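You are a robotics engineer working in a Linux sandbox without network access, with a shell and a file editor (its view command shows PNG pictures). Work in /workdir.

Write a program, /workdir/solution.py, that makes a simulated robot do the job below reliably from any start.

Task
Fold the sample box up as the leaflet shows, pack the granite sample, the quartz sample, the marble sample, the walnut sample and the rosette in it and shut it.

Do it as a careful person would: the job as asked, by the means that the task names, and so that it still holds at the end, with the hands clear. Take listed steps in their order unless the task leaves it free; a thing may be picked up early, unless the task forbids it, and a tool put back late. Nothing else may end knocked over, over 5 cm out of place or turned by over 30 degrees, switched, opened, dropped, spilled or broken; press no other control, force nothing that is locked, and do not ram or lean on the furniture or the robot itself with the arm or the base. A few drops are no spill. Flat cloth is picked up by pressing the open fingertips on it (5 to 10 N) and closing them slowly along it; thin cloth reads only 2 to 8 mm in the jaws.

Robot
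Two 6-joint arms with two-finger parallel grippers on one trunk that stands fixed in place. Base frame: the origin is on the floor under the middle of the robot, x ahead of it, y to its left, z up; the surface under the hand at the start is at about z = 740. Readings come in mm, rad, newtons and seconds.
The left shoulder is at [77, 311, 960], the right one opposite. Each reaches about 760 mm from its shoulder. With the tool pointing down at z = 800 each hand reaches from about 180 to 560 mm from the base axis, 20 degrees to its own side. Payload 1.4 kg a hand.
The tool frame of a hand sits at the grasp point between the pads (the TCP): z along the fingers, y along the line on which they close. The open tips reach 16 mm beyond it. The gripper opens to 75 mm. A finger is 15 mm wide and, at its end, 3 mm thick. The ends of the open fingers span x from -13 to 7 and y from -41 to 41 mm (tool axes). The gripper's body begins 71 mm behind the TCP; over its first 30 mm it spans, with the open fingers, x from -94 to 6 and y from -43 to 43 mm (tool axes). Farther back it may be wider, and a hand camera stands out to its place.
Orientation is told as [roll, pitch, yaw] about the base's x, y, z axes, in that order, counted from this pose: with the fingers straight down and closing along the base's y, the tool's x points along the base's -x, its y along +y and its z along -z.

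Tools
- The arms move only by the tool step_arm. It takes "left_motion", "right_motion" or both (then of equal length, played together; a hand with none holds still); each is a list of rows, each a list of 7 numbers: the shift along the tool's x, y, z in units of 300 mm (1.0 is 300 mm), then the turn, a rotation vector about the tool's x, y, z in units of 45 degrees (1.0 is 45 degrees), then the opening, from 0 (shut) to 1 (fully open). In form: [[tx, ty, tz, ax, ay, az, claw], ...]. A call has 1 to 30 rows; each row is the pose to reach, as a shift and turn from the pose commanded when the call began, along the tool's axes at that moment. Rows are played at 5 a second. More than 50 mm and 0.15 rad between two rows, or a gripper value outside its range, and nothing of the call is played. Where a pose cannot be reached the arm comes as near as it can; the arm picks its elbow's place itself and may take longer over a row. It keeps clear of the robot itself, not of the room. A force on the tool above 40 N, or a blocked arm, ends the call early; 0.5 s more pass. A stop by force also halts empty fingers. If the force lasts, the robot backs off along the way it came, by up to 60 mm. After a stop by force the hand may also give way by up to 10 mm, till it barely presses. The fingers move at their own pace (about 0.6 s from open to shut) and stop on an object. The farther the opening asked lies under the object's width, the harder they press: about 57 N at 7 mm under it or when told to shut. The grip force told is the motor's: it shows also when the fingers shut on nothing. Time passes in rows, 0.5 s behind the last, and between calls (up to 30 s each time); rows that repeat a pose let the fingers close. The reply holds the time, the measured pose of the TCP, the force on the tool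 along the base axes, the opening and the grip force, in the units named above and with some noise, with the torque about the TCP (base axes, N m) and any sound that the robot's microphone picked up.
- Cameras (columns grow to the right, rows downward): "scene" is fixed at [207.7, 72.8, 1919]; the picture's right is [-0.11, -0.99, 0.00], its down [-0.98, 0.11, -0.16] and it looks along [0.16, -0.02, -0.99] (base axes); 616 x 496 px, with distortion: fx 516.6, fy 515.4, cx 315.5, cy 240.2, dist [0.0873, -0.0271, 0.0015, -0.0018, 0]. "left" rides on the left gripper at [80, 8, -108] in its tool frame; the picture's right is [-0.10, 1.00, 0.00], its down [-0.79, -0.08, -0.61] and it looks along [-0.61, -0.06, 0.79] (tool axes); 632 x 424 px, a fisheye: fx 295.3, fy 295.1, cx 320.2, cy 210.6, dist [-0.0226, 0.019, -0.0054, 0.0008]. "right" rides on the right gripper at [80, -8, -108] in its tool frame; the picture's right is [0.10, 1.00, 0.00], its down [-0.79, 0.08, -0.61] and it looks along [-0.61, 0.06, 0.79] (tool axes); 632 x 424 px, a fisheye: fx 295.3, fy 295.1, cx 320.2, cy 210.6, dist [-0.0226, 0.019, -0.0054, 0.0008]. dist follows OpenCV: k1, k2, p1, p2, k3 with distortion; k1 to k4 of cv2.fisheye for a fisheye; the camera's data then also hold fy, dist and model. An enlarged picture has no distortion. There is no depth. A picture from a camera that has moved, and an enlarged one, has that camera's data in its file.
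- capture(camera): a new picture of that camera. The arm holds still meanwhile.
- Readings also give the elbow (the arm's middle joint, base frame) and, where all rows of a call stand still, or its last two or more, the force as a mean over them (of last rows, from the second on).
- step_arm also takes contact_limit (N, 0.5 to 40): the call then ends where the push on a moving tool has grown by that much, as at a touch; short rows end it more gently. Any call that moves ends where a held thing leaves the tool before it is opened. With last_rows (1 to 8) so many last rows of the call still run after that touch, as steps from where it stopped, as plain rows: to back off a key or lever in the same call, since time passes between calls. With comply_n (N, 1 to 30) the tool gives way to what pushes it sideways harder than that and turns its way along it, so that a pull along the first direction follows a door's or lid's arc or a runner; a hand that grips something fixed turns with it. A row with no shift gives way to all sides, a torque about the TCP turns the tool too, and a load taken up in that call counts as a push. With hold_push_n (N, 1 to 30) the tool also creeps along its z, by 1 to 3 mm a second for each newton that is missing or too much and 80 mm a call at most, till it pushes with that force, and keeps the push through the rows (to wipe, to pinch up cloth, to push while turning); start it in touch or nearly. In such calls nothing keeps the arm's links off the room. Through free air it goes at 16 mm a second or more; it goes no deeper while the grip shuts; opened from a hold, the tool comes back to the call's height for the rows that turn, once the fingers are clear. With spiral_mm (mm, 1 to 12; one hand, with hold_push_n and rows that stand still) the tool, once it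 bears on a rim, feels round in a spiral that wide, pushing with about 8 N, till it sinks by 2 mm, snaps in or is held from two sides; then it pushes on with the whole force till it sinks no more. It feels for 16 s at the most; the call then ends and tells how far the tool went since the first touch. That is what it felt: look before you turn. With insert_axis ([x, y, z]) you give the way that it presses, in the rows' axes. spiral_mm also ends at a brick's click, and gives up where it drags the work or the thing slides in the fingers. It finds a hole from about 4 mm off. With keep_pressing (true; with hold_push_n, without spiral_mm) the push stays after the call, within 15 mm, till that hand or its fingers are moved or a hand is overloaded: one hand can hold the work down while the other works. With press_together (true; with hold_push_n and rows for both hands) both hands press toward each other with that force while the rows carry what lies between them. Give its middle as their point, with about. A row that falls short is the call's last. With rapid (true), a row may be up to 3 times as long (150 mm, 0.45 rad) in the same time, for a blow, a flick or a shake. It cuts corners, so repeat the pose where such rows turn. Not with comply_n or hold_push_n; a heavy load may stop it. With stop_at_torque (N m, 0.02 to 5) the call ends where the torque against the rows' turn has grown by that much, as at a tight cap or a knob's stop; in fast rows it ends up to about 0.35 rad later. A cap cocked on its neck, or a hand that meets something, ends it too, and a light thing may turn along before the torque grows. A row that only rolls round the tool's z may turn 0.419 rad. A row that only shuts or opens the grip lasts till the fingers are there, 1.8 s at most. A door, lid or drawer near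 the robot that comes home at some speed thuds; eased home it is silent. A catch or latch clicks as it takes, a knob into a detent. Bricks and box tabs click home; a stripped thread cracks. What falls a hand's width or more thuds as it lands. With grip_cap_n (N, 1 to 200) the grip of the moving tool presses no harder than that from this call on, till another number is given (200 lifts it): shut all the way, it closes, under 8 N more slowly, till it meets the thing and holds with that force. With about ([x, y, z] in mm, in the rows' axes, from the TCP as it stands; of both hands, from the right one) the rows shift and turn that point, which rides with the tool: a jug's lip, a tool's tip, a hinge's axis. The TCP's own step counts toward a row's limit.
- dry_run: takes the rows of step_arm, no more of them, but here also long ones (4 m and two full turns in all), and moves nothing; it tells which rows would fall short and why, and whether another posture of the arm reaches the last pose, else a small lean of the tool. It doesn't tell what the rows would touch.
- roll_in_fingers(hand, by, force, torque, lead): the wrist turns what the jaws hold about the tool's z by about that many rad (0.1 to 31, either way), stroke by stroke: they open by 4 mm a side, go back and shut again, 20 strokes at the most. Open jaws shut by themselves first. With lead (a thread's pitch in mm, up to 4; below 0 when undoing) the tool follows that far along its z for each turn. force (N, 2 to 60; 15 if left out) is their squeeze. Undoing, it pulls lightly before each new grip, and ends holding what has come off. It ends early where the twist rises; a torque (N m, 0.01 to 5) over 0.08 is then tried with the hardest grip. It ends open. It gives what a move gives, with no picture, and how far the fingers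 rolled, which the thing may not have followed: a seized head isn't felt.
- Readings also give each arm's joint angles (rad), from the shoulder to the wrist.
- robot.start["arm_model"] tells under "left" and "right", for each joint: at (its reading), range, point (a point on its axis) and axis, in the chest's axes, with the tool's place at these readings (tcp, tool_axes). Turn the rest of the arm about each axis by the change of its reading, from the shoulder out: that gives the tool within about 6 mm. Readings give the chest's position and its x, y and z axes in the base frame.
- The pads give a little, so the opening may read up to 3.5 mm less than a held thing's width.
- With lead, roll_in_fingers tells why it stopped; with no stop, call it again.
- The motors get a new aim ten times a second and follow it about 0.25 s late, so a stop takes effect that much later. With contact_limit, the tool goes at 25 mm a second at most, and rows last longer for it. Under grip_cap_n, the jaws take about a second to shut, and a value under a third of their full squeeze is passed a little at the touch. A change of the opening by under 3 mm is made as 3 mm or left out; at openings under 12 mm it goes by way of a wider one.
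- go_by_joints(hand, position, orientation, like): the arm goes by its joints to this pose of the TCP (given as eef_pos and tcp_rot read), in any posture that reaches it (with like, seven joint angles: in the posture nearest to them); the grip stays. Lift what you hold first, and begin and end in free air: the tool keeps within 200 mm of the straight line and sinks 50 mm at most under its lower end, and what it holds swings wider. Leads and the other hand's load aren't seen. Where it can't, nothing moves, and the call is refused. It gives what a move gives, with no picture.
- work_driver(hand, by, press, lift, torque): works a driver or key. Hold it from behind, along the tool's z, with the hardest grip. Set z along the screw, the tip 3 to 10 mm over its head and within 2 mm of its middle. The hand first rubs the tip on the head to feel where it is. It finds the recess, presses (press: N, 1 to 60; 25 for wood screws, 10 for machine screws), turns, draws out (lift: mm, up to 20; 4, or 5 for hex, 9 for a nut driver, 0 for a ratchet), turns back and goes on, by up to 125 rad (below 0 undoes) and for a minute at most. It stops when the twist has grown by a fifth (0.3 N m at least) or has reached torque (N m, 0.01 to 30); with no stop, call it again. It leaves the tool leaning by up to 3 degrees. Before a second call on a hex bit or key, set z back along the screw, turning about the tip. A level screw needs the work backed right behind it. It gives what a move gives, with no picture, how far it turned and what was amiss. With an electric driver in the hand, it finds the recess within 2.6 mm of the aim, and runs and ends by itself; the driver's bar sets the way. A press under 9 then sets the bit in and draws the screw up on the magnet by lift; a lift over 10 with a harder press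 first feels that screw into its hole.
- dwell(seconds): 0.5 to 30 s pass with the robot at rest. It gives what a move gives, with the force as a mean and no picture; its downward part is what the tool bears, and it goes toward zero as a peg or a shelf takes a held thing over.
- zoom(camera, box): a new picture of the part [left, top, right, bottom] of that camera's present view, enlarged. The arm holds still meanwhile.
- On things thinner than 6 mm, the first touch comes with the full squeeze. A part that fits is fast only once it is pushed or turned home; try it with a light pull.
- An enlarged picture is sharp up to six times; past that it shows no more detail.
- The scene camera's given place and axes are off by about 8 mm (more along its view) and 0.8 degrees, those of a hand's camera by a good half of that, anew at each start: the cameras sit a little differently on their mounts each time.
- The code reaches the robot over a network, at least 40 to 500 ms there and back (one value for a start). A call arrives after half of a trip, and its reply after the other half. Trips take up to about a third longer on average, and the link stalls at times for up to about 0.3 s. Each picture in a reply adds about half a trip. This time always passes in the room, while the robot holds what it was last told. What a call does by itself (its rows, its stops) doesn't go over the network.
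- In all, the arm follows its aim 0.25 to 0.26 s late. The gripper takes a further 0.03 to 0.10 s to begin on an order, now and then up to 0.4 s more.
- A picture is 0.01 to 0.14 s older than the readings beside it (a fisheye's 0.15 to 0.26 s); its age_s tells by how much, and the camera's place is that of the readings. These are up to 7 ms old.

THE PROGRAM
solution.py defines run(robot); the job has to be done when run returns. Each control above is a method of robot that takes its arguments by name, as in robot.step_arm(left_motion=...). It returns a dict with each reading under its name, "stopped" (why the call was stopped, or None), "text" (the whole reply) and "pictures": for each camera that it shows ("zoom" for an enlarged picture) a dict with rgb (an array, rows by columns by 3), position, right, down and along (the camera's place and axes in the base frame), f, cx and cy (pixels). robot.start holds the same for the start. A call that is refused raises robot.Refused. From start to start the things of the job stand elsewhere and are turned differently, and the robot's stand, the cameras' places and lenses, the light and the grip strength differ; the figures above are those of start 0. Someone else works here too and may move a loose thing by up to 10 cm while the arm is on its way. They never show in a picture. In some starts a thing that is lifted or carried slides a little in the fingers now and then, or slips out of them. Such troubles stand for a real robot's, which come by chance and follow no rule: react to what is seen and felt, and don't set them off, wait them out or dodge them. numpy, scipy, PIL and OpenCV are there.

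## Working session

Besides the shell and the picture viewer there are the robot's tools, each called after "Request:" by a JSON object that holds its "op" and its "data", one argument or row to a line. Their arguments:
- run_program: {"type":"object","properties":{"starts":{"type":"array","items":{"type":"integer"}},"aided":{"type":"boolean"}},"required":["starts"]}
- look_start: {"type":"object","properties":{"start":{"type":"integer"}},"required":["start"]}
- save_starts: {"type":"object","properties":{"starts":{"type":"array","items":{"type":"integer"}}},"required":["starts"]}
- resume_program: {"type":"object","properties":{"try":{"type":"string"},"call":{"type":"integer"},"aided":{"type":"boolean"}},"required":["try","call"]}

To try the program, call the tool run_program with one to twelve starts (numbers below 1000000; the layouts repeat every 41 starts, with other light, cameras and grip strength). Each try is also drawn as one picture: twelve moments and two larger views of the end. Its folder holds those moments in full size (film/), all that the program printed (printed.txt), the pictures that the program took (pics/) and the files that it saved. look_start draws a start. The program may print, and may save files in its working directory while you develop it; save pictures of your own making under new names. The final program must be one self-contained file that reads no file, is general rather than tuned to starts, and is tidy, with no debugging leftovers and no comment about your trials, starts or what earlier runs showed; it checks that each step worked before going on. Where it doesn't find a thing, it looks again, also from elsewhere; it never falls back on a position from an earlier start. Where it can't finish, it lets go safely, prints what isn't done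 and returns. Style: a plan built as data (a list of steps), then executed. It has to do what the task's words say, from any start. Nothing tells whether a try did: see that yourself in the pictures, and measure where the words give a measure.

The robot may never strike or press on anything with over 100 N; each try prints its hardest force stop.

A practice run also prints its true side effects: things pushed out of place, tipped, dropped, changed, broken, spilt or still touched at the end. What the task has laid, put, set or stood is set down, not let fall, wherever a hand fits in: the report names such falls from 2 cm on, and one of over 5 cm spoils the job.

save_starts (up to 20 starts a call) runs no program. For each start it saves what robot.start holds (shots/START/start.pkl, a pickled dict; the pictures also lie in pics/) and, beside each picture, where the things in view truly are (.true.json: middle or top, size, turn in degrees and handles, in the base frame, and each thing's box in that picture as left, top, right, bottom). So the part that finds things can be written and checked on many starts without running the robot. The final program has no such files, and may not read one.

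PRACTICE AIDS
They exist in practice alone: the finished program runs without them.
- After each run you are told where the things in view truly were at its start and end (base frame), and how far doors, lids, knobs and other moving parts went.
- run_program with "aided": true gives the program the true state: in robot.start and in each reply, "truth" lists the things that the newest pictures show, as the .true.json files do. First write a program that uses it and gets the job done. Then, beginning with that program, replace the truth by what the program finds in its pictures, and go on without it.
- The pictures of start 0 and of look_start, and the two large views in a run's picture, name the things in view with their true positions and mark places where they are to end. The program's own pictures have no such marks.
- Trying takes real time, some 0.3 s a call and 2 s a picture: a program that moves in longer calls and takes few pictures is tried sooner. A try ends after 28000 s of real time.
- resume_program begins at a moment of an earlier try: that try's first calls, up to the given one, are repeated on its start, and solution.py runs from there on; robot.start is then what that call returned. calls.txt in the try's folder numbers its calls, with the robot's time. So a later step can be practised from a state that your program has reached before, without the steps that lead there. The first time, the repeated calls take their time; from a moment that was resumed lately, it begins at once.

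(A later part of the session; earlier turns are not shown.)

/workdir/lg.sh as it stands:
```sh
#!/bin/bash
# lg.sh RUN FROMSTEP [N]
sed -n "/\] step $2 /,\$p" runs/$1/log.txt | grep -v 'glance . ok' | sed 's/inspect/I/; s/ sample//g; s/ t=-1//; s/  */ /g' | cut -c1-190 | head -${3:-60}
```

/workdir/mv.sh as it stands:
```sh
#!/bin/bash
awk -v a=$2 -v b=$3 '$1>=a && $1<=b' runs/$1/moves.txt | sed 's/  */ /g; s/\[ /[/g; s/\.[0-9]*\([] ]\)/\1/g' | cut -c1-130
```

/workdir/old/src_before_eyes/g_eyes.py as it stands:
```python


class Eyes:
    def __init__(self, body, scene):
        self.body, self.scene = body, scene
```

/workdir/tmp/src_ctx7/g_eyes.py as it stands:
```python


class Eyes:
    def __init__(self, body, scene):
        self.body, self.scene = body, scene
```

```bash
cd /workdir && cat src/g_eyes.py
```

```text
# ------------------------------------------------------------------ seeing

CARD_BLUE = 1.6    # white card has this many times the share of blue that the table's wood has


def gripper_shapes(gap):
    """Convex pieces of a gripper, in the tool's frame."""
    finger = [(6, 0, 16), (-6, 0, 16), (6, 3, 16), (-6, 3, 16), (6, 8, -12), (-34, 8, -12), (-57, 0, -35), (6, 0, -35)]
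    root = [(6, 0, -12), (6, 8, -12), (-34, 8, -12), (-57, 0, -35), (-98, 0, -52), (-98, 25, -55), (6, 25, -55),
            (6, 0, -71), (6, 25, -71), (-98, 25, -71)]
    jaws = [(np.array(piece) + (0, gap / 2, 0)) * (1, s, 1) for piece in (finger, root) for s in (1, -1)]
    return jaws + [np.array(list(product((-94, 8), (-52, 52), (-71, -105))), float)]


def past_gripper(view, mount, gap):
    """The mask of where a hand's camera sees past its own gripper."""
    own = np.zeros(view.rgb.shape[:2], np.uint8)
    for shape in gripper_shapes(gap):
        uv = view.project(np.linspace(shape[:, None], shape, 6).reshape(-1, 3), mount)
        cv2.fillConvexPoly(own, cv2.convexHull(np.int32(uv[uv[:, 0] > -500])), 1)
    free = cv2.circle(np.zeros_like(own), np.int32(view.centre), 306, 1, -1) * (1 - own)
    return cv2.erode(free, np.ones((9, 9)), borderValue=0).astype(np.float32)


def slopes(image, blur):
    image = cv2.GaussianBlur(image, (0, 0), blur)
    return np.dstack([cv2.Sobel(image, cv2.CV_32F, *d, scale=1 / 8) for d in ((1, 0), (0, 1))])


class Sight(View):
    """A picture of a hand's camera, with what hides things in it and where it shows wood, white and edges."""

    def __init__(self, picture, arm, other):
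        super().__init__(picture)
        self.arm, self.q, self.gap, self.other = arm, arm.q, arm.width, balls(other.name, other.q + other.offset)
        self.place()
        red, green, blue = np.moveaxis(self.rgb.astype(np.float32) + 1, -1, 0)
        soft = cv2.GaussianBlur(self.rgb.astype(np.float32) + 1, (0, 0), 1.0)
        share, bright = soft[..., 2] / soft[..., 0], np.percentile(soft[..., 0], 90)
        wood = (share > 0.4) & (share < 0.7) & (soft[..., 1] < 0.88 * soft[..., 0]) & (soft[..., 0] > 0.4 * bright) & (soft[..., 0] < 253)
        self.wood = np.median(soft[wood], 0) if wood.sum() > 1500 else vec(0.8, 0.62, 0.44) * bright
        k = self.wood[2] / self.wood[0]
        paleness = np.clip((share / k - 1) / (CARD_BLUE - 1), 0, 1.2)
        lit = np.clip((soft[..., 0] / self.wood[0] - 0.45) / 0.2, 0, 1)
        self.white = np.float32(lit * np.clip(paleness * 2.5 - 0.75, 0, 1))
        self.table = np.float32(lit * np.clip(1.5 - paleness * 3, 0, 1))
        card = np.float32(blue - k * red)
        level = cv2.blur(cv2.dilate(cv2.GaussianBlur(card, (0, 0), 1.0), np.ones((7, 7))), (5, 5))
        level = np.maximum(level, 0.25 * (CARD_BLUE - 1) * self.wood[2])
        self.edges = np.dstack([slopes(card, 0.8) / level[..., None], slopes(np.log(red + green + blue + 60), 0.8)]).astype(np.float32)

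    def place(self):
        """Sets the camera's pose and the mask of the arms by the calibration."""
        self.pose = self.arm.pose_at(self.q) @ self.arm.mount
        self.free = past_gripper(self, self.arm.mount, self.gap)
        for uv, far, radius in zip(self.project(self.other), norm(self.other - self.pose.p), BALL_RADII):
            if uv[0] > -500:
                cv2.circle(self.free, np.int32(uv), int(1.1 * self.focal[0] * np.arcsin(min(radius / far, 1))), 0, -1)

    def clear_of(self, *things):
        """The mask of where the picture shows neither the robot nor these things, given as tests of lines of sight."""
        height, width = self.free.shape
        flat = (np.mgrid[1.5:width:4, 1.5:height:4].T - self.centre) / self.focal
        angles, k = np.linspace(0, 1.4, 50), self.dist
        off = np.interp(norm(flat), angles * np.polyval([*k[3::-1], 1], angles ** 2), angles)[..., None]
        far = self.pose @ (1500 * np.concatenate([unit(flat) * np.sin(off), np.cos(off)], -1))
        covered = np.any([through(self.pose.p, far, *CHEST)] + [thing(self.pose.p, far) for thing in things], 0)
        return self.free * cv2.resize(cv2.erode(np.float32(~covered), np.ones((3, 3))), (width, height), interpolation=cv2.INTER_NEAREST)

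    def sees(self, points):
        """Whether these points are in the picture and not behind the robot."""
        return (self.at(self.free, points) > 0.99) & ~through(self.pose.p, points, *CHEST)

    def at(self, image, points):
        return sample(image, self.project(points))

    def search(self, uv, normal, kind, spread):
        """The best edge near each place along its normal, within about `spread` pixels: its merit and its distance."""
        reach = int(np.clip(2 * np.percentile(spread, 80), 2, 30)) + 1
        steps = np.arange(-reach, reach + 1, dtype=np.float32)
        n = np.float32(normal)[:, None]
        g = sample(self.edges, np.float32(uv)[:, None] + steps[:, None] * n)
        across, along = g[..., ::2] * n[..., :1] + g[..., 1::2] * n[..., 1:], g[..., ::2] * n[..., 1:] - g[..., 1::2] * n[..., :1]
        aligned = (across ** 2 / (across ** 2 + along ** 2 + 1e-9)) ** 2
        fall, shade = -across[..., 0] / 0.1, np.abs(across[..., 1]) / 0.03
        kind = kind[:, None]
        pale = np.where(kind == ANY, np.abs(fall), fall)
        use_shade = (kind != STRONG) & (shade > pale)
        value = np.where(use_shade, shade, pale)
        a, b, c = value[:, :-2], value[:, 1:-1], value[:, 2:]
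        distance = steps[1:-1] + np.clip(0.5 * (a - c) / np.minimum(a - 2 * b + c, -1e-6), -0.5, 0.5)
        merit = ((b >= a) & (b > c)) * np.clip(b, 0, 1) * np.where(use_shade, aligned[..., 1], aligned[..., 0])[:, 1:-1]
        merit = merit * np.exp(-0.5 * (distance / np.float32(spread)[:, None]) ** 2)
        best = np.arange(len(uv)), merit.argmax(1)
        return merit[best], distance[best]


# A shape gives, for states (rows of numbers) and an eye, points on its edges, the way along them, the way out of the
# shape, and their kind: hidden, white card against something else, card against card, or a change of any colour.

HIDDEN, STRONG, WEAK, ANY = range(4)
WEIGHT, CHANCE = vec(0, 1, 0.4, 1), vec(0, 0.35, 0.25, 0.35)
JOINTED = list(PANELS)[1:]


def state_poses(states):
    """States begin with x, y, yaw and then height, pitch and roll."""
    x, y, yaw, z, pitch, roll = np.moveaxis(states[..., :6], -1, 0)
    return Pose(np.stack([x, y, TABLE_Z + z], -1), rz(yaw) @ ry(pitch) @ rx(roll))


def state_of(pose, *more):
    return vec(*pose.p[:2], pose.yaw(), 0, 0, 0, *more)


def box_state(scene):
    return state_of(scene.box, *(scene.angles[name] for name in JOINTED))


class BoxShape:
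    def __init__(self, scene):
        self.scene = scene
        flat, out, own, mate = [], [], [], []
        names = list(PANELS)
        self.off = np.zeros((len(names), 540, 320), np.uint8)
        for i, panel in enumerate(PANELS.values()):
            inside = cv2.fillPoly(np.zeros((540, 320), np.uint8), [np.int32(np.round(panel.corners + (160, 200)))], 1)
            self.off[i] = np.minimum(ndimage.distance_transform_edt(1 - inside), 99)
        for i, (name, panel) in enumerate(PANELS.items()):
            for p, n in zip(*edge_points([panel.corners] + (SLOTS if name == "floor" else []), 8, 6)):
                creases = [j for j, other in enumerate(PANELS.values()) if other.parent and name in (names[j], other.parent)
                           and abs((p - other.crease[:2]) @ other.out[:2]) < 1 and self.off[j, int(p[1] + 200), int(p[0] + 160)] < 3]
                if not creases or creases == [i]:
                    flat.append((*p, CARD / 2)), out.append((*n, 0)), own.append(i), mate.append(names.index(panel.parent) if creases else i)
        self.flat, self.out, self.own, self.mate = (np.array(a) for a in (flat, out, own, mate))
        self.body = (self.own[:, None] == np.arange(len(names))) | (self.mate[:, None] == np.arange(len(names)))

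    @staticmethod
    def panels(states):
        box, poses = state_poses(states), fold(dict(zip(["floor"] + JOINTED, np.r_[[0 * states[:, 0]], states[:, 6:].T])))
        poses = [box @ pose for pose in poses.values()]
        return Pose(np.stack([a.p for a in poses], 1), np.stack([a.R for a in poses], 1))

    def crossings(self, panels, eye, points):
        """For each point (rows) and panel (columns): how far behind the point its line of sight passes, and how far beside."""
        back = panels.inv()
        eyes = np.float32(back @ eye[..., None, :])[:, :, None]
        rays = np.float32(points - eye[..., None, :])[:, None] @ np.float32(panels.R)
        t = (CARD / 2 - eyes[..., 2]) / (rays[..., 2] + np.float32(1e-6))
        u, v = (np.clip(eyes[..., k] + t * rays[..., k] + (160.5, 200.5)[k], 0, (319, 539)[k]).astype(int) for k in (0, 1))
        beside = np.where(t > 0, self.off[np.arange(len(PANELS))[:, None], v, u], 99)
        return np.swapaxes((t - 1) * np.float32(norm(points - eye[..., None, :]))[:, None], 1, 2), np.swapaxes(beside, 1, 2)

    def hides(self, eye, points):
        """Whether the box, as it is known, stands before these points."""
        behind, beside = self.crossings(self.panels(box_state(self.scene)[None]), eye, points.reshape(1, -1, 3))
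        return ((behind < -3) & (beside < 3)).any(-1).reshape(points.shape[:-1])

    def outline(self, states, eye, every=1):
        flat, out, own, mate, body = (a[::every] for a in (self.flat, self.out, self.own, self.mate, self.body))
        panels = self.panels(states)
        side = np.sign((panels.inv() @ eye[..., None, :])[..., 2] - CARD / 2)
        frames = panels[:, own]
        points, out, face = frames @ flat, (frames.R @ out[..., None])[..., 0], frames.R[..., 2]
        along, ray = np.cross(face, out), unit(points - eye[..., None, :])
        rim = unit(np.cross(along, ray)) * -side[:, own, None]
        rim *= np.sign((rim * out).sum(-1))[..., None]
        crease = own != mate
        points = points + CARD / 2 * np.where(crease[:, None], rim, face * side[:, own, None])
        behind, beside = self.crossings(panels, eye, points)
        hidden = (~body & (behind < -2.5) & (beside < 1.5)).any(-1) | crease & (side[:, own] == side[:, mate])
        on_card = (~body & (beside < 3.5)).any(-1)
        on_card |= self.scene.behind_leaflet(eye[..., None, :], points + 900 * ray)
        cut_shows = ~crease & (-(out * ray).sum(-1) > norm(points - eye[..., None, :]) / 900)
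        return points, along, rim, np.where(hidden, HIDDEN, np.where(on_card & ~cut_shows, WEAK, STRONG))


class BlockShape:
    """A sample; `hides` tells which points something else covers."""

    def __init__(self, name, hides=None, frame=Pose()):
        self.hides, self.frame = hides, frame
        half, points, along, faces = vec(*SAMPLES[name]) / 2, [], [], []
        for k, a, b in product(range(3), (-1, 1), (-1, 1)):
            e, first, second = np.eye(3)[k], a * np.eye(3)[k - 1], b * np.eye(3)[k - 2]
            for t in np.linspace(-0.8, 0.8, 2 if k == 2 else 7):
                points.append((t * e + first + second) * half + half * UP), along.append(e), faces.append((first, second))
        self.points, self.along, self.faces = np.array(points), np.array(along), np.array(faces)

    def outline(self, states, eye, every=1):
        pose = self.frame @ state_poses(states)
        points, turn, faces = pose.spread(self.points[::every]), Pose(0 * pose.p, pose.R), self.faces[::every]
        shown = [(turn.spread(faces[:, k]) * (eye - points)).sum(-1) > 0 for k in (0, 1)]
        kind = np.where(shown[0] & shown[1], WEAK, np.where(shown[0] | shown[1], ANY, HIDDEN))
        kind = np.where(self.points[::every, 2] < 1, np.minimum(kind, WEAK), kind)
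        if self.hides:
            kind[self.hides(eye, points)] = HIDDEN
        return points, turn.spread(self.along[::every]), turn.spread(faces.sum(1)), kind


class Rigid:
    """A shape that is moved as a whole, and so looks as it does in one state."""

    def __init__(self, shape, state):
        self.shape, self.state = shape, state

    def outline(self, states, eye, every=1):
        points, along, out, kind = (a[0] for a in self.shape.outline(self.state[None], eye, every))
        move, seen = state_poses(states) @ state_poses(self.state).inv(), kind != HIDDEN
        turn = Pose(0 * move.p, move.R)
        return move.spread(points[seen]), turn.spread(along[seen]), turn.spread(out[seen]), np.tile(kind[seen], (len(states), 1))


def in_picture(sight, points, along, out):
    """Places of edge points in a picture, their outward normals and the pixels that a millimetre takes there."""
    uv = sight.project(points)
    d = unit(sight.project(points + along) - uv + 1e-9)
    normal = np.stack([d[..., 1], -d[..., 0]], -1)
    normal *= np.where(((sight.project(points + out) - uv) * normal).sum(-1) < 0, -1, 1)[..., None]
    return uv, normal, sight.focal[0] / norm(points - sight.pose.p)


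def merits(sight, points, along, out, kind, tolerance):
    """How well each edge point is borne out within a tolerance (mm), and its kind as this picture has it."""
    kind = np.where(sight.sees(points), kind, HIDDEN)
    merit, seen = np.zeros(kind.shape), kind != HIDDEN
    if seen.any():
        uv, normal, scale = in_picture(sight, points[seen], along[seen], out[seen])
        merit[seen] = sight.search(uv, normal, kind[seen], np.hypot(0.8, tolerance * scale))[0]
    return merit, kind


def scores(sights, shape, states, tolerance, every=1):
    """How well each of these states of a shape fits the pictures."""
    total = np.zeros(len(states))
    for sight, first in product(sights, range(0, len(states), 200)):
        merit, kind = merits(sight, *shape.outline(states[first:first + 200], sight.pose.p, every), tolerance)
        total[first:first + 200] += every * (WEIGHT[kind] * (merit - CHANCE[kind])).sum(1)
    return total


def polish(sights, shape, state, prior, doubt, tolerances=(3, 2, 1.4, 1)):
    """Draws a shape onto the edges near it; gives the state and the doubt that is left of each number."""
    for tolerance in tolerances:
        H, b = np.diag(doubt ** -2.0), (prior - state) / doubt ** 2
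        for sight in sights:
            points, along, out, kind = shape.outline(state + np.r_[[0 * state], 0.01 * np.eye(len(state))], sight.pose.p)
            seen = (kind[0] != HIDDEN) & sight.sees(points[0])
            if seen.any():
                uv, normal, scale = in_picture(sight, points[0, seen], along[0, seen], out[0, seen])
                J = np.clip(((sight.project(points[1:, seen]) - uv) * normal).sum(-1).T / 0.01, -20, 20)
                merit, distance = sight.search(uv, normal, kind[0, seen], np.hypot(0.8, tolerance * scale))
                weight = merit * WEIGHT[kind[0, seen]] / (1.0 + (1.5 * scale) ** 2)
                H, b = H + (J.T * weight) @ J, b + (J.T * weight) @ distance
        state = state + np.linalg.solve(H, b)
    return state, np.sqrt(np.diag(np.linalg.inv(H)))


def around(state, *ranges):
    """States on a grid round a state; a range is the index of a number, how far it may change and in what steps."""
    steps = np.meshgrid(*[np.arange(-far, far + step / 2, step) for _, far, step in ranges], indexing="ij")
    states = np.tile(state, (steps[0].size, 1))
    states[:, [r[0] for r in ranges]] += np.stack([s.ravel() for s in steps], 1)
    return states


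def peaks(states, score, apart, count):
    """The best states that lie well apart."""
    best, score = [], score.copy()
    while len(best) < count and score.max() > -np.inf:
        best.append(states[score.argmax()])
        score[np.maximum(norm(states[:, :2] - best[-1][:2]) / apart[0], np.abs(wrap(states[:, 2] - best[-1][2])) / apart[1]) < 1] = -np.inf
    return best


def unlikely(change, doubt):
    """What a change costs in score; it grows slowly, as things are sometimes moved far."""
    return 2 * np.log1p((change / doubt) ** 2)


def borne_out(sights, shape, state):
    """The merit of each edge point that must show, and whether it is in view, for each picture."""
    found = [merits(sight, *shape.outline(state[None], sight.pose.p), 1.6) for sight in sights]
    shown = np.array([np.isin(kind[0], (STRONG, ANY)) for _, kind in found])
    return np.array([merit[0] for merit, _ in found]) * shown, shown


# -------------------------------------------------------- finding the things

COLOURS = {"granite sample": (-0.45, 0.21, 0.52), "quartz sample": (0.25, 0.21, 0.52), "marble sample": (0.33, 0.29, 0.55),
           "walnut sample": (-0.4, 0.02, 0.2), "rosette": (0.45, 0.21, 0.51)}    # as top_colour tells them
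CELL = 5.0
FIELD = np.stack(np.meshgrid(np.arange(0, 1100, CELL), np.arange(-900, 700, CELL), [TABLE_Z], indexing="ij"), -1)[:, :, 0]


def find_blank(sights):
    """The pose of the flat blank and the shots of it; no shots where it is not found."""
    seen = np.array([sight.sees(FIELD) for sight in sights])
    evidence = sum(sight.at(sight.white - sight.table, FIELD) * s for sight, s in zip(sights, seen)) / (0.5 + seen.sum(0))
    states, score = [], []
    for yaw in range(0, 360, 5):
        inside = cv2.fillPoly(np.zeros((161, 161), np.float32), [np.int32(np.round(OUTLINE @ rz(yaw)[:2, :2].T / CELL + 80))[:, ::-1]], 1)
        ring = cv2.dilate(inside, np.ones((13, 13))) - inside
        fit = cv2.filter2D(np.float32(evidence), -1, inside / inside.sum() - ring / ring.sum(), borderType=cv2.BORDER_CONSTANT)
        states.append((*FIELD[np.unravel_index(fit.argmax(), fit.shape)][:2], yaw, 0, 0, 0)), score.append(fit.max())
    tries = []
    for state in peaks(np.array(states), np.array(score), (40, 20), 4):
        fits = [(sight, *fit_blank(sight, state_poses(state))) for sight in sights]
        tries.append([fit for fit in fits if fit[3] > 60])
    fits = max(tries, key=lambda fits: sum(fit[3] for fit in fits))
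    if sum(fit[3] for fit in fits) < 170:
        return None, []
    sight, camera = max(fits, key=lambda fit: fit[3])[:2]
    place = sight.pose @ camera.inv()
    return on_table(*place.p[:2], place.yaw()), [(sight.arm.name, sight.q, camera, H) for sight, camera, H, _ in fits]


def find_leaflet(sights, masks):
    """The pose of the leaflet, a pale board that leans back with wood before and beside its foot."""
    across = np.linspace(-195, 195, 9)
    inside = np.array([(x, y, 0) for x in (15, 60) for y in across] + [(x, y, 0) for x in (35, 85, 110) for y in (-198, 198)])
    beside = np.array([(x, y, 0) for x in (10, 35, 60, 85, 110) for y in (-224, 224)] + [(-10, y, 17) for y in across])
    points, sign = np.r_[inside, beside], np.r_[np.ones(len(inside)), -np.ones(len(beside))]
    state = vec(700, -100, 0, 0, -60, 0)
    for ranges in ((0, 250, 12), (1, 300, 12), (2, 15, 5)), ((0, 16, 4), (1, 16, 4), (2, 5, 1)):
        states = around(state, *ranges)
        places, score = state_poses(states).spread(points), 0
        for sight, mask in zip(sights, masks):
            inner, outer = np.moveaxis(sight.at(np.dstack([0.5 * sight.white - sight.table, sight.table - 0.5]) * mask[..., None], places), -1, 0)
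            score = score + np.where(sign > 0, inner, outer).sum(1)
        state = states[score.argmax()]
    return state_poses(state)


def map_table(sights, masks):
    """The corners of the table top: the rectangle that holds the most wood and the least else."""
    evidence = -0.01 + sum(sight.at((sight.table - 0.55) * mask, FIELD) for sight, mask in zip(sights, masks))
    spans = [slice(None), slice(None)]
    for axis in (1, 0, 1, 0):
        total = np.r_[0, np.cumsum((evidence[spans[0]] if axis else evidence[:, spans[1]].T).sum(0))]
        spans[axis] = slice(*np.unravel_index(np.triu(total - total[:, None]).argmax(), (len(total),) * 2))
    top = FIELD[spans[0], spans[1]]
    return top[0, 0, :2], top[-1, -1, :2]


def find_lumps(sights, masks, corners):
    """The middles of what has a sample's size and is paler or darker than the wood round it, the likeliest first."""
    points = FIELD + 12 * UP
    on_top = ((points[..., :2] > corners[0]) & (points[..., :2] < corners[1])).all(-1)
    seen = np.array([on_top * sight.at(mask, points) * (400 / norm(points - sight.pose.p)) ** 2 for sight, mask in zip(sights, masks)])
    shade = np.array([np.log(sight.at(sight.rgb, points)[..., 0] + 10.0) - np.log(sight.wood[0]) for sight in sights])
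    shade, wood = ((seen * a).sum(0) / (seen.sum(0) + 1e-6) for a in (shade, [sight.at(sight.table, points) for sight in sights]))
    radius = CELL * norm(np.moveaxis(np.mgrid[-13:14, -13:14], 0, -1))
    disc, ring = (np.float32(where / where.sum()) for where in (radius < 24, (radius > 50) & (radius < 62)))
    wood *= np.clip(1.3 + 3.5 * (shade - cv2.filter2D(shade * wood, -1, ring) / (cv2.filter2D(wood, -1, ring) + 0.01)), 0, 1)
    fit = cv2.filter2D(seen.any(0) - wood, -1, disc) * np.sqrt(np.abs(cv2.filter2D(wood, -1, ring)))
    found = (fit > 0.35) & (fit == ndimage.maximum_filter(fit, 15))
    return FIELD[found][np.argsort(-fit[found]), :2]


def fit_block(sights, shape, state, far, turn, others=()):
    """A sample near a state and off the places of others: its state, its score and the share of its edges that is borne out."""
    states = around(state, (0, far, 4), (1, far, 4), (2, turn, 7.5))
    nearest = np.min([norm(states[:, :2] - other) for other in others] + [np.full(len(states), 99)], 0)
    states = states[nearest >= min(40, nearest.max())]
    state = states[scores(sights, shape, states, 3.5, 2).argmax()]
    state = polish(sights, shape, state, state, vec(10, 10, 15, 1, 0.3, 0.3))[0]
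    merit, shown = borne_out(sights, shape, state)
    return state, scores(sights, shape, state[None], 1.6)[0], merit.sum() / (3 + shown.sum())


def top_colour(sights, pose):
    """The colour of a sample's top against the table's: logarithms of its brightness and of its shares of green and blue."""
    points = pose @ np.array([(x, y, 20) for x, y in product(np.linspace(-17, 17, 7), repeat=2)])
    colours = np.concatenate([(sight.at(sight.rgb, points)[sight.sees(points)] + 2.0) / sight.wood for sight in sights])
    red, green, blue = np.log(colours).T
    return np.median([green, green - red, blue - red], 1)


def find_samples(sights, masks, corners, names, hides):
    """The poses of those of the named samples that lie on the table."""
    found = []
    for middle in find_lumps(sights, masks, corners)[:len(names) + 4]:
        round_it = vec(*middle, TABLE_Z + 20) + 30 * np.r_[np.eye(3)[:2], -np.eye(3)[:2]]
        near = sorted((s for s in sights if s.sees(round_it).all()), key=lambda s: norm(s.pose.p - round_it[0]))[:3]
        fits = {SAMPLES[name]: name for name in names if near}
        fits = {size: fit_block(near, BlockShape(name, hides), vec(*middle, 0, 0, 0, 0), 28, 45 if size[0] == size[1] else 90) for size, name in fits.items()}
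        for name in names if near else ():
            state, score, _ = fits[SAMPLES[name]]
            unlike = (((top_colour(near, state_poses(state)) - COLOURS[name]) / (0.25, 0.04, 0.12)) ** 2).sum()
            if score > 4.5 * len(near):
                found.append((score / len(near) - 2 * np.log1p(unlike), name, on_table(*state[:3])))
    places = {}
    for _, name, place in sorted(found, key=lambda f: -f[0]):
        if name not in places and all(norm(place.p - other.p) > 44 for other in places.values()):
            places[name] = place
    return places


def follow_box(sights, shape, prior, doubt, wide):
    """Fits the box to pictures; gives its state, the doubt that is left, the share of its edges that is borne out and a score."""
    starts = [prior]
    if wide:
        states = around(prior, (0, 144, 12), (1, 144, 12), (2, 45, 5))
        card = card_points(dict(zip(JOINTED, prior[6:])))
        places = state_poses(states).spread(card[::len(card) // 110])
        fit = sum(s.at(s.clear_of(shape.scene.behind_leaflet) * (s.white - 2 * s.table), places).sum(1) for s in sights)
        starts += peaks(states, fit, (25, 11), 5)
    found = []
    for start in starts:
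        states = around(start, (0, 20, 4), (1, 20, 4), (2, 6, 2))
        fit = scores(sights, Rigid(shape, start), states, 3, 2) - unlikely(states[:, :3] - prior[:3], doubt[:3]).sum(1)
        found.append((fit.max(), states[fit.argmax()]))
    best = None
    for rough, state in sorted(found, key=lambda f: -f[0])[:2]:
        if best and (rough < 0.6 * max(f[0] for f in found) or norm(state[:2] - best[1][:2]) < 6):
            break
        state, left = settle_box(sights, shape, state, prior, doubt, wide)
        score = scores(sights, shape, state[None], 1.6)[0] - unlikely(state - prior, doubt).sum()
        best = (score, state, left) if best is None or score > best[0] else best
    merit, shown = borne_out(sights, shape, best[1])
    return best[1], best[2], merit.sum() / (5 + shown.sum()), best[0]


FOLLOWS = {"back wall": "lid", "lid": "lid flap", "front wall": "wall top", "wall top": "inner wall"}


def settle_box(sights, shape, state, prior, doubt, wide):
    """Tries each doubtful crease at all its angles and draws the whole onto the edges."""
    spread = np.zeros(len(state))

    def drawn(state):
        return polish(sights, shape, state, np.where(np.abs(state - prior) > 2 * doubt, state, prior), doubt)

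    state, left = drawn(state)
    for _ in range(2 if wide else 0):
        merit, shown = (a.sum(0) for a in borne_out(sights, shape, state))
        amiss = np.bincount(shape.own, 0.5 * shown - merit, len(PANELS))[1:] > 1
        amiss = {name for name, bad in zip(JOINTED, amiss) if bad}
        for _ in range(3):
            amiss |= {PANELS[name].parent for name in amiss if name != "floor"}
        for i, name in enumerate(JOINTED, 6):
            if doubt[i] < (0.4 if name in amiss else 6):
                continue
            angles = np.r_[state[i], np.arange(-60 if name == "lid" else -4, 160 if "lid " in name else 94 if name == "wall top" else 126, 1.5)]
            states = np.tile(state, (len(angles), 1))
            states[:, i] = angles
            if name in FOLLOWS:
                level = states.copy()
                level[:, 6 + JOINTED.index(FOLLOWS[name])] -= angles - state[i]
                states = np.r_[states, level]
            fit = scores(sights, shape, states, 2.2) - unlikely(states - prior, doubt).sum(1)
            state, weight = states[fit.argmax()], np.exp((fit - fit.max()) / 1.2)
            spread[i] = np.sqrt(np.average((states[:, i] - state[i]) ** 2, weights=weight))
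        state, left = drawn(state)
    return state, np.minimum(np.maximum(left, spread), np.maximum(doubt, np.abs(state - prior)))
```

View /workdir/tmp/a.png

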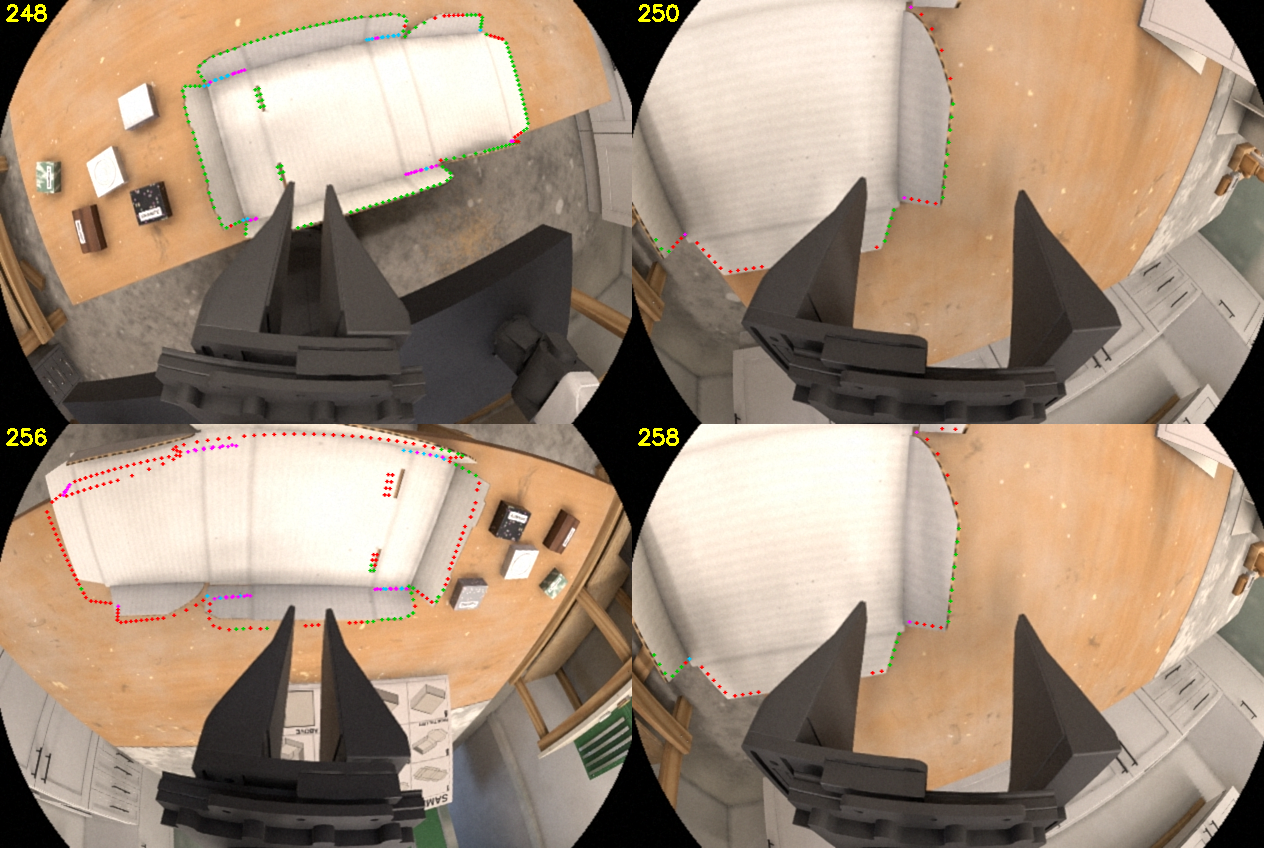

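```bash
cd /workdir && ./lg.sh 101_start60 23 70; echo; ./lg.sh 101_start43 8 45
```

```text
[520 cpu=177] step 23 roll the inner wall in
 carry l 33 [ 401. -187. -39.] -> [ 371. -187. -99.]
 #528 I x1 box [ 371. -176. -98.] err -1,1/0.5 FW=28(38!) IW=65(52!)
 carry r 21 [ 371. -187. -99.] -> [ 401. -187. -159.]
 #536 I x1 box [ 401. -185. -159.] err 1,-1/-0.1
 begin l Roll(side=-1,alon=-58,tilt=0,rest=33) Hold(pres=27)
 #543 l : LFE=85 IW=52 BW=35 FW=81 RS=62 RBE=73 LBE=71 LS=63
 #545 l : LFE=89 IW=52 BW=35 FW=84 RS=62 RBE=73 LBE=71 LS=63
 #547 l : LFE=97 IW=52 FW=90 BW=35 RS=63 RBE=73 LS=63 LBE=71
 #549 l : LFE=94 IW=54 FW=88 BW=35 RBE=73 RS=63 LS=64 LBE=71
 #551 l : LFE=94 IW=59 FW=86 BW=35 RBE=73 RS=64 LS=64 LBE=71
 #553 l : LFE=98 IW=61 FW=88 BW=35 RBE=73 RS=64 LS=64 LBE=71
 #555 r : LFE=99 IW=62 FW=88 LS=64 BW=35 RBE=73 LBE=71 RS=64
 #558 r : LFE=90 LBE=90 LS=92 IW=66 FW=87 BW=35 LW=99 RFE=98
 #560 r : LFE=88 WT=2 IW=67 FW=86 LBE=74 LS=75 LW=99 RFE=98 BW=35
 #563 r : RS=92 LFE=87 WT=4 IW=80 FW=82 RFE=89 RBE=89 LS=75 BW=34
 #565 l : RS=92 LFE=97 WT=2 IW=71 FW=89 RFE=90 RBE=88 LS=72 BW=34
 #567 r : LFE=95 WT=2 IW=76 FW=87 RS=76 LS=73 RFE=89 RBE=74 LBE=74
 #570 r : LFE=93 RW=98 WT=3 IW=83 FW=84 LID=4 RBE=87 LS=75 BW=82
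 #572 l : RW=98 LFE=105 IW=88 WT=2 FW=92 LID=4 RBE=88 LS=78 BW=82
 #575 l : RW=98 LFE=105 WT=2 IW=91 FW=92 LID=4 RBE=88 LS=80 BW=83
 #578 l : RW=98 LFE=104 WT=3 IW=95 FW=92 LID=4 RBE=88 LS=81 BW=83
 #581 l : RW=98 LFE=102 WT=3 IW=100 FW=91 LID=4 RBE=88 LS=83 BW=83
 <583 step_arm ['l'] 6 rows: stopped in row 6 (left hand): the held thing left the tool; | >
 #584 l : RW=98 LFE=89 WT=7 IW=109 FW=89 LID=4 RBE=88 LS=82 BW=81
 <586 step_arm ['l'] 12 rows: stopped in row 12 (left hand): the arm was blocked (hand on | >
 #587 l : LFE=90 RW=98 WT=10 IW=115 FW=89 LID=4 RBE=88 LS=84 BW=78
 <589 step_arm ['l'] 12 rows: stopped in row 12 (left hand): the held thing left the tool; | >
 #590 l : LFE=90 RW=98 IW=119 WT=21 FW=90 LID=4 LS=85 RBE=88 RFE=90
 #593 l : LFE=90 RW=98 IW=123 WT=56 FW=91 LID=4 RBE=88 LS=88 RFE=90
 #596 l : LFE=90 RW=98 IW=121 WT=58 FW=90 LID=4 RBE=88 LS=88 RFE=90
 #600 l : LFE=90 RW=98 IW=120 WT=59 FW=90 LID=4 RBE=88 LS=88 RFE=90
 #604 l : LFE=90 RW=98 IW=120 WT=59 FW=90 LID=4 RBE=88 LS=88 RFE=90
 #608 l : LFE=90 RW=98 IW=120 WT=60 FW=90 LID=4 RBE=88 LS=88 RFE=90
 #612 l : LFE=90 RW=98 IW=120 WT=60 FW=90 LID=4 RBE=88 LS=88 RFE=90
 #616 l : LFE=90 RW=98 IW=120 WT=60 FW=90 LID=4 RBE=88 LS=88 RFE=90
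 #620 l : LFE=90 RW=98 IW=120 WT=60 FW=90 LID=4 RBE=88 LS=88 RFE=90
 #624 l : LFE=90 RW=98 IW=120 WT=60 FW=90 LID=4 RBE=88 LS=88 RFE=90
 #628 l : LFE=90 RW=98 IW=120 WT=60 FW=90 LID=4 RBE=88 LS=88 RFE=90
 #632 l : LFE=90 RW=98 IW=119 WT=60 FW=90 LID=4 RBE=88 LS=88 RFE=90
 #636 l : LFE=90 RW=98 IW=119 WT=60 FW=90 LID=4 RBE=88 LS=88 RFE=90
 #640 l : LFE=90 RW=98 IW=119 WT=60 FW=90 LID=4 RBE=88 LS=88 RFE=90
 #644 l : LFE=90 RW=98 IW=119 WT=60 FW=90 LID=4 RBE=88 LS=88 RFE=90
 #648 l : LFE=90 RW=98 IW=119 WT=60 FW=90 LID=4 RBE=88 LS=88 RFE=90
 #652 l : LFE=90 RW=98 IW=119 WT=60 FW=90 LID=4 RBE=88 LS=88 RFE=90
 #656 l : LFE=90 RW=98 IW=119 WT=60 FW=90 LID=4 RBE=88 LS=88 RFE=90
 #659 r : LFE=90 RW=98 IW=119 WT=60 FW=90 LS=88 RFE=90 RBE=84
 #661 l : RW=98 IW=68 LFE=74 WT=32 FW=51 RBE=74 LS=73 RFE=74
 #676 I x3 box [ 399. -177. -160.] err -0,-2/0.6 FW=51 WT=34 IW=66(68) RS=71(73) RFE=70 LS=74 LFE=76
[676 cpu=208] step 23 roll the inner wall in (try 2)
 begin l Roll(side=-1,alon=-58,tilt=0,rest=51) Hold(pres=27)
 #683 l : LFE=97 WT=25 IW=57 FW=82 BW=39 RS=72 RBE=74 LBE=74 LS=72
 #685 l : LFE=102 WT=24 IW=55 FW=86 BW=39 RS=72 RBE=74 LBE=74 LS=72
 #687 l : LFE=112 WT=22 IW=53 FW=94 BW=39 RS=74 RBE=74 LBE=74 LS=74
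 #689 l : LFE=113 WT=22 IW=52 FW=95 BW=39 RS=74 RBE=74 LS=74 LBE=74
 #691 l : LFE=112 WT=22 IW=52 FW=95 BW=39 RS=74 RBE=74 LS=74 LBE=74
 #693 l : LFE=102 WT=24 FW=89 IW=52 BW=39 RS=74 RBE=74 LS=74 LBE=74
 #695 r : LFE=103 WT=24 FW=90 IW=53 LS=74 BW=39 RBE=74 LBE=74 RS=74
 #698 r : LS=92 LFE=90 WT=27 LBE=91 FW=87 IW=54 BW=38 RFE=101 LW=99
 #700 r : LFE=89 WT=27 FW=87 IW=55 LS=78 LBE=74 RFE=101 LW=99 BW=38
 #703 r : RS=92 LFE=89 WT=28 FW=87 IW=66 RFE=90 RBE=88 LS=79 BW=38
 #705 l : RS=92 LFE=100 WT=26 IW=66 FW=83 RFE=90 RBE=88 LS=77 BW=38
 #707 r : LFE=100 WT=26 IW=68 FW=83 RS=79 LS=78 RFE=88 RBE=74 LBE=74
 #710 r : LFE=100 RW=98 WT=27 IW=71 FW=82 RBE=88 LID=4 LS=79 BW=82
 #712 l : RW=98 LFE=111 WT=18 IW=84 FW=91 RBE=88 LID=4 LS=84 BW=82
 #715 l : LFE=89 RW=98 IW=105 WT=32 FW=89 LID=4 RBE=88 LS=84 RFE=89
 #718 l : LFE=90 RW=98 IW=119 FW=90 WT=61 LID=4 RBE=89 LS=88 RFE=90
 #721 l : LFE=90 RW=98 IW=108 FW=90 WT=72 LID=4 RBE=89 LS=88 RFE=90
 <722 dwell [] 0 rows: None | heard: click, click>
 #724 r : LFE=90 IW=101 FW=90 WT=80 RW=98 LS=89 RFE=90 RBE=85

[172 cpu=44] step 8 crease the right lid wing
 begin r Flip(side=-1,tilt=15,span=44)
 #182 I x1 box [ 436. -233. -170.] err 0,-0/0.3 RW=12(12)
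[182 cpu=45] step 8 crease the right lid wing (try 2)
 begin r Flip(side=-1,tilt=15,span=43)
 #192 I x1 box [ 435. -235. -170.] err 0,1/-0.4 RW=20(20)
[192 cpu=47] step 9 crease the right lid wing
 begin r Bend(top=124,widt=43,side=-1,tilt=15,rest=20,stri=0,lean=15,dept=12)
 #204 I x2 box [ 440. -237. -170.] err -1,0/-0.1 RW=70(70) LS=59(70!)
[204 cpu=52] step 10 crease the right lid wing well
 begin r Flatten(side=-1,tilt=0)
 #212 I x1 box [ 439. -238. -170.] err -0,2/0.1 RW=93(94)
[212 cpu=53] step 11 crease the left lid wing
 carry r 18 [ 439. -238. -170.] -> [ 409. -168. 175.]
 #219 I x1 box [ 411. -167. 176.] err 0,-2/-0.2
 begin r Flip(side=1,tilt=0,span=44)
 #229 I x1 box [ 410. -169. 176.] err 0,-0/-0.1 LW=12
[229 cpu=59] step 11 crease the left lid wing (try 2)
 begin r Flip(side=1,tilt=0,span=43)
 #239 I x1 box [ 410. -169. 176.] err 0,0/-0.5 LW=19
[239 cpu=61] step 12 crease the left lid wing
 begin r Bend(top=124,widt=43,side=-1,tilt=0,rest=19,stri=0,lean=8,dept=14)
 #248 I x1 box [ 407. -169. 175.] err -1,-2/0.1 LW=61
[248 cpu=63] step 13 crease the left lid wing well
 begin r Flatten(side=1,tilt=0)
 #256 I x1 box [ 396. -163. 170.] err -1,-1/0.1 LW=62
[256 cpu=64] step 13 crease the left lid wing well (try 2)
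 begin r Flatten(side=1,tilt=0)
 #264 I x1 box [ 381. -149. 162.] err 0,-1/0.1 LW=60
[264 cpu=66] step 13 crease the left lid wing well (try 3)
 begin r Flatten(side=1,tilt=0)
 #272 I x1 box [ 369. -135. 154.] err 1,-1/0.4 LW=58
[272 cpu=68] step 13 crease the left lid wing well (try 4)
 begin r Flatten(side=1,tilt=0)
 <275 step_arm ['r'] 22 rows: None | right hand out of reach, approached as far as the arm can: row 14 (row>
 #285 I x2 box [ 365. -124. 150.] err -0,-1/-0.3 LW=52
[285 cpu=72] ABORT step 13 crease the left lid wing well: Trouble('failed')
```

```bash
cd /workdir; ./mv.sh 101_start43 204 212; echo; ./mv.sh 101_start43 240 265; echo; grep -h -A1 'begin . Flatten' runs/10[01]_start*/log.txt | grep -v '^--' | paste - - | sed 's/  */ /g; s/inspect//' | cut -c1-150 | head -40; grep -h -A1 'begin . Bend(top=124,widt=43' runs/10[01]_start*/log.txt | grep -v '^--' | paste - - | sed 's/  */ /g; s/inspect.*\] err//; s/top=124,widt=43,//' | cut -c1-150 | head -40
```

```text
207 r tip [54 208 3] goal [50 205 7] F [1 1 28] w 21.3/22 g 0 
209 r tip [84 204 74] goal [82 205 73] F [6 -5 -1] w 75.1/75 g 0 

243 r tip [-72 226 31] goal [-76 225 25] F [2 -1 9 ] w 6.5/0 g 15 
245 r tip [-100 226 81] goal [-98 225 81] F [-7 -0 -0] w 29.2/29 g 0 
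251 r tip [-50 230 2] goal [-50 225 7] F [-4 -0 21] w 21.6/22 g 0 
253 r tip [-83 223 75] goal [-83 225 73] F [-2 0 -1] w 74.8/75 g 0 
259 r tip [-57 229 10] goal [-50 225 7] F [-2 -1 26] w 26.2/22 g 21 
261 r tip [-83 228 73] goal [-83 225 73] F [-3 -0 -2] w 75.1/75 g 0 

 begin r Flatten(side=-1,tilt=0)	 #209  x2 box [ 352. -179. -165.] err -1,2/0.2 RW=90(92)
 begin r Flatten(side=1,tilt=0)	 #209  x1 box [ 563. -171. 88.] err -1,-0/0.1 RW=90(90)
 begin r Flatten(side=-1,tilt=0)	 #246  x1 box [ 564. -171. 88.] err -0,1/-0.2 LW=89(93)
 begin r Flatten(side=-1,tilt=0)	 #193  x1 box [ 571. -117. 94.] err 1,2/0.0 LW=92(92)
 begin r Flatten(side=1,tilt=0)	 #220  x1 box [ 573. -121. 95.] err 1,1/0.5 RW=94
 begin r Flatten(side=1,tilt=0)	 #242  x3 box [ 369. -125. -170.] err -0,0/0.8 RW=91(93)
 begin r Flatten(side=1,tilt=0)	 #279  x1 box [ 364. -127. -172.] err -1,2/1.1 LW=94(93)
 begin r Flatten(side=1,tilt=0)	 #196  x1 box [ 406. -300. 150.] err 0,1/-0.0 LW=93
 begin r Flatten(side=-1,tilt=0)	 #236  x2 box [ 378. -263. -180.] err 2,-0/0.3 RW=93(92)
 begin r Flatten(side=1,tilt=0)	 #221  x1 box [ 361. -113. -173.] err -0,0/-0.5 LW=90
 begin r Flatten(side=1,tilt=0)	 #258  x1 box [ 357. -114. -174.] err 3,0/0.3 RW=92
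 begin r Flatten(side=-1,tilt=0)	 #203  x2 box [ 347. -189. -166.] err 0,-1/-0.2 RW=89(90)
 begin r Flatten(side=1,tilt=0)	 #240  x1 box [ 342. -194. -168.] err 1,0/0.1 LW=94
 begin r Flatten(side=-1,tilt=0)	 #212  x1 box [ 439. -238. -170.] err -0,2/0.1 RW=93(94)
 begin r Flatten(side=1,tilt=0)	 #256  x1 box [ 396. -163. 170.] err -1,-1/0.1 LW=62
 begin r Flatten(side=1,tilt=0)	 #264  x1 box [ 381. -149. 162.] err 0,-1/0.1 LW=60
 begin r Flatten(side=1,tilt=0)	 #272  x1 box [ 369. -135. 154.] err 1,-1/0.4 LW=58
 begin r Flatten(side=1,tilt=0)	 <275 step_arm ['r'] 22 rows: None | right hand out of reach, approached as far as the arm can: row 14 (row>
 begin r Flatten(side=1,tilt=0)	 #242  x1 box [ 324. -154. -162.] err 0,0/0.6 LW=87
 begin r Flatten(side=1,tilt=0)	 #250  x1 box [ 323. -153. -161.] err 0,-2/0.6 LW=99
 begin r Flatten(side=-1,tilt=0)	 #290  x2 box [ 325. -158. -161.] err 0,2/-0.0 RW=88(90)
 begin r Flatten(side=-1,tilt=0)	 #244  x1 box [ 364. -194. -167.] err 0,3/0.6 RW=88
 begin r Flatten(side=1,tilt=0)	 #291  x1 box [ 354. -195. -170.] err 2,3/0.6 LW=92
 begin r Flatten(side=1,tilt=0)	 #237  x1 box [ 384. -266. 162.] err 2,-2/0.2 LW=86
 begin r Flatten(side=1,tilt=0)	 #245  x1 box [ 383. -269. 162.] err 2,0/-0.1 LW=100
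 begin r Flatten(side=-1,tilt=0)	 #295  x2 box [ 359. -264. -168.] err 1,-1/0.0 RW=86(89)
 begin r Flatten(side=-1,tilt=0)	 #306  x2 box [ 357. -265. -168.] err 1,0/-0.2 RW=96(99)
 begin r Flatten(side=1,tilt=0)	 #251  x1 box [ 316. -211. -175.] err 2,1/0.4 LW=90
 begin r Flatten(side=1,tilt=0)	 #307  x2 box [ 345. -103. -159.] err 1,-1/-0.2 RW=87(89)
 begin r Flatten(side=1,tilt=0)	 #321  x2 box [ 344. -103. -159.] err 1,-2/-0.6 RW=96
 begin r Flatten(side=-1,tilt=0)	 #232  x1 box [ 427. -226. -168.] err 2,-0/-0.2 RW=92
 begin r Flatten(side=1,tilt=0)	 #276  x1 box [ 397. -158. 174.] err 1,0/-0.2 LW=92
 begin r Bend(side=-1,tilt=0,rest=17,stri=0,lean=15,dept=12)	 #198  -0,3/1.0 RW=70
 begin r Bend(side=1,tilt=15,rest=13,stri=0,lean=8,dept=7)	 #228  -1,2/0.4 LW=15
 begin r Bend(side=1,tilt=0,rest=15,stri=0,lean=8,dept=11)	 #237  -1,1/0.6 LW=11
 begin r Bend(side=-1,tilt=0,rest=13,stri=0,lean=8,dept=9)	 #246  1,1/0.7 LW=10
 begin r Bend(side=1,tilt=0,rest=13,stri=0,lean=8,dept=9)	 #261  -0,0/1.0 LW=10
 begin r Bend(side=1,tilt=0,rest=21,stri=0,lean=15,dept=15)	 #201  -2,-2/-0.6 RW=71(71)
 begin r Bend(side=-1,tilt=0,rest=19,stri=0,lean=15,dept=13)	 #238  -2,-0/-0.8 LW=71(71)
 begin r Bend(side=-1,tilt=0,rest=13,stri=0,lean=15,dept=9)	 #185  4,2/1.0 LW=70(71)
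 begin r Bend(side=1,tilt=0,rest=13,stri=0,lean=15,dept=9)	 #212  3,1/0.2 RW=71(71)
 begin r Bend(side=-1,tilt=0,rest=19,stri=0,lean=15,dept=14)	 #228  0,0/1.1 RW=71(71)
 begin r Bend(side=-1,tilt=0,rest=18,stri=0,lean=8,dept=13)	 #271  -1,2/0.5 LW=72
 begin r Bend(side=-1,tilt=0,rest=20,stri=0,lean=8,dept=14)	 #188  1,2/0.3 LW=71
 begin r Bend(side=-1,tilt=0,rest=14,stri=0,lean=15,dept=9)	 #225  2,0/0.4 RW=70
 begin r Bend(side=-1,tilt=0,rest=19,stri=0,lean=8,dept=13)	 #213  1,-0/-0.4 LW=71
 begin r Bend(side=-1,tilt=0,rest=19,stri=0,lean=8,dept=13)	 #250  1,-1/0.1 RW=70
 begin r Bend(side=-1,tilt=0,rest=19,stri=0,lean=15,dept=14)	 #192  -0,2/-0.8 RW=70(70)
 begin r Bend(side=-1,tilt=-15,rest=20,stri=0,lean=15,dept=12)	 #232  2,1/-0.3 LW=71
 begin r Bend(side=-1,tilt=15,rest=20,stri=0,lean=15,dept=12)	 #204  -1,0/-0.1 RW=70(70) LS=59(70!)
 begin r Bend(side=-1,tilt=0,rest=19,stri=0,lean=8,dept=14)	 #248  -1,-2/0.1 LW=61
 begin r Bend(side=-1,tilt=0,rest=20,stri=0,lean=8,dept=14)	 #234  2,-1/0.6 LW=71
 begin r Bend(side=-1,tilt=0,rest=20,stri=0,lean=15,dept=14)	 #279  1,-1/0.3 RW=71
 begin r Bend(side=-1,tilt=0,rest=20,stri=0,lean=15,dept=14)	 #236  1,3/0.0 RW=71
 begin r Bend(side=1,tilt=15,rest=19,stri=0,lean=8,dept=12)	 #283  3,3/0.1 LW=73
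 begin r Bend(side=-1,tilt=0,rest=20,stri=0,lean=8,dept=14)	 #229  3,-2/0.8 LW=67
 begin r Bend(side=-1,tilt=0,rest=21,stri=0,lean=15,dept=14)	 #284  -1,-1/0.4 RW=67(70) LS=77(71!)
 begin r Bend(side=-1,tilt=0,rest=20,stri=0,lean=15,dept=14)	 #243  2,-0/0.1 LW=72
 begin r Bend(side=-1,tilt=0,rest=20,stri=0,lean=15,dept=14)	 <281 step_arm ['r'] 30 rows: stopped in row 13 (right hand): the force on the tool passe
 begin r Bend(side=-1,tilt=0,rest=50,stri=0,lean=15,dept=24)	 #296  2,1/0.3 RW=72
 begin r Bend(side=-1,tilt=15,rest=18,stri=0,lean=15,dept=11)	 #224  3,-1/-0.0 RW=69(70)
 begin r Bend(side=1,tilt=0,rest=21,stri=0,lean=8,dept=14)	 #268  2,-1/0.3 LW=71
```

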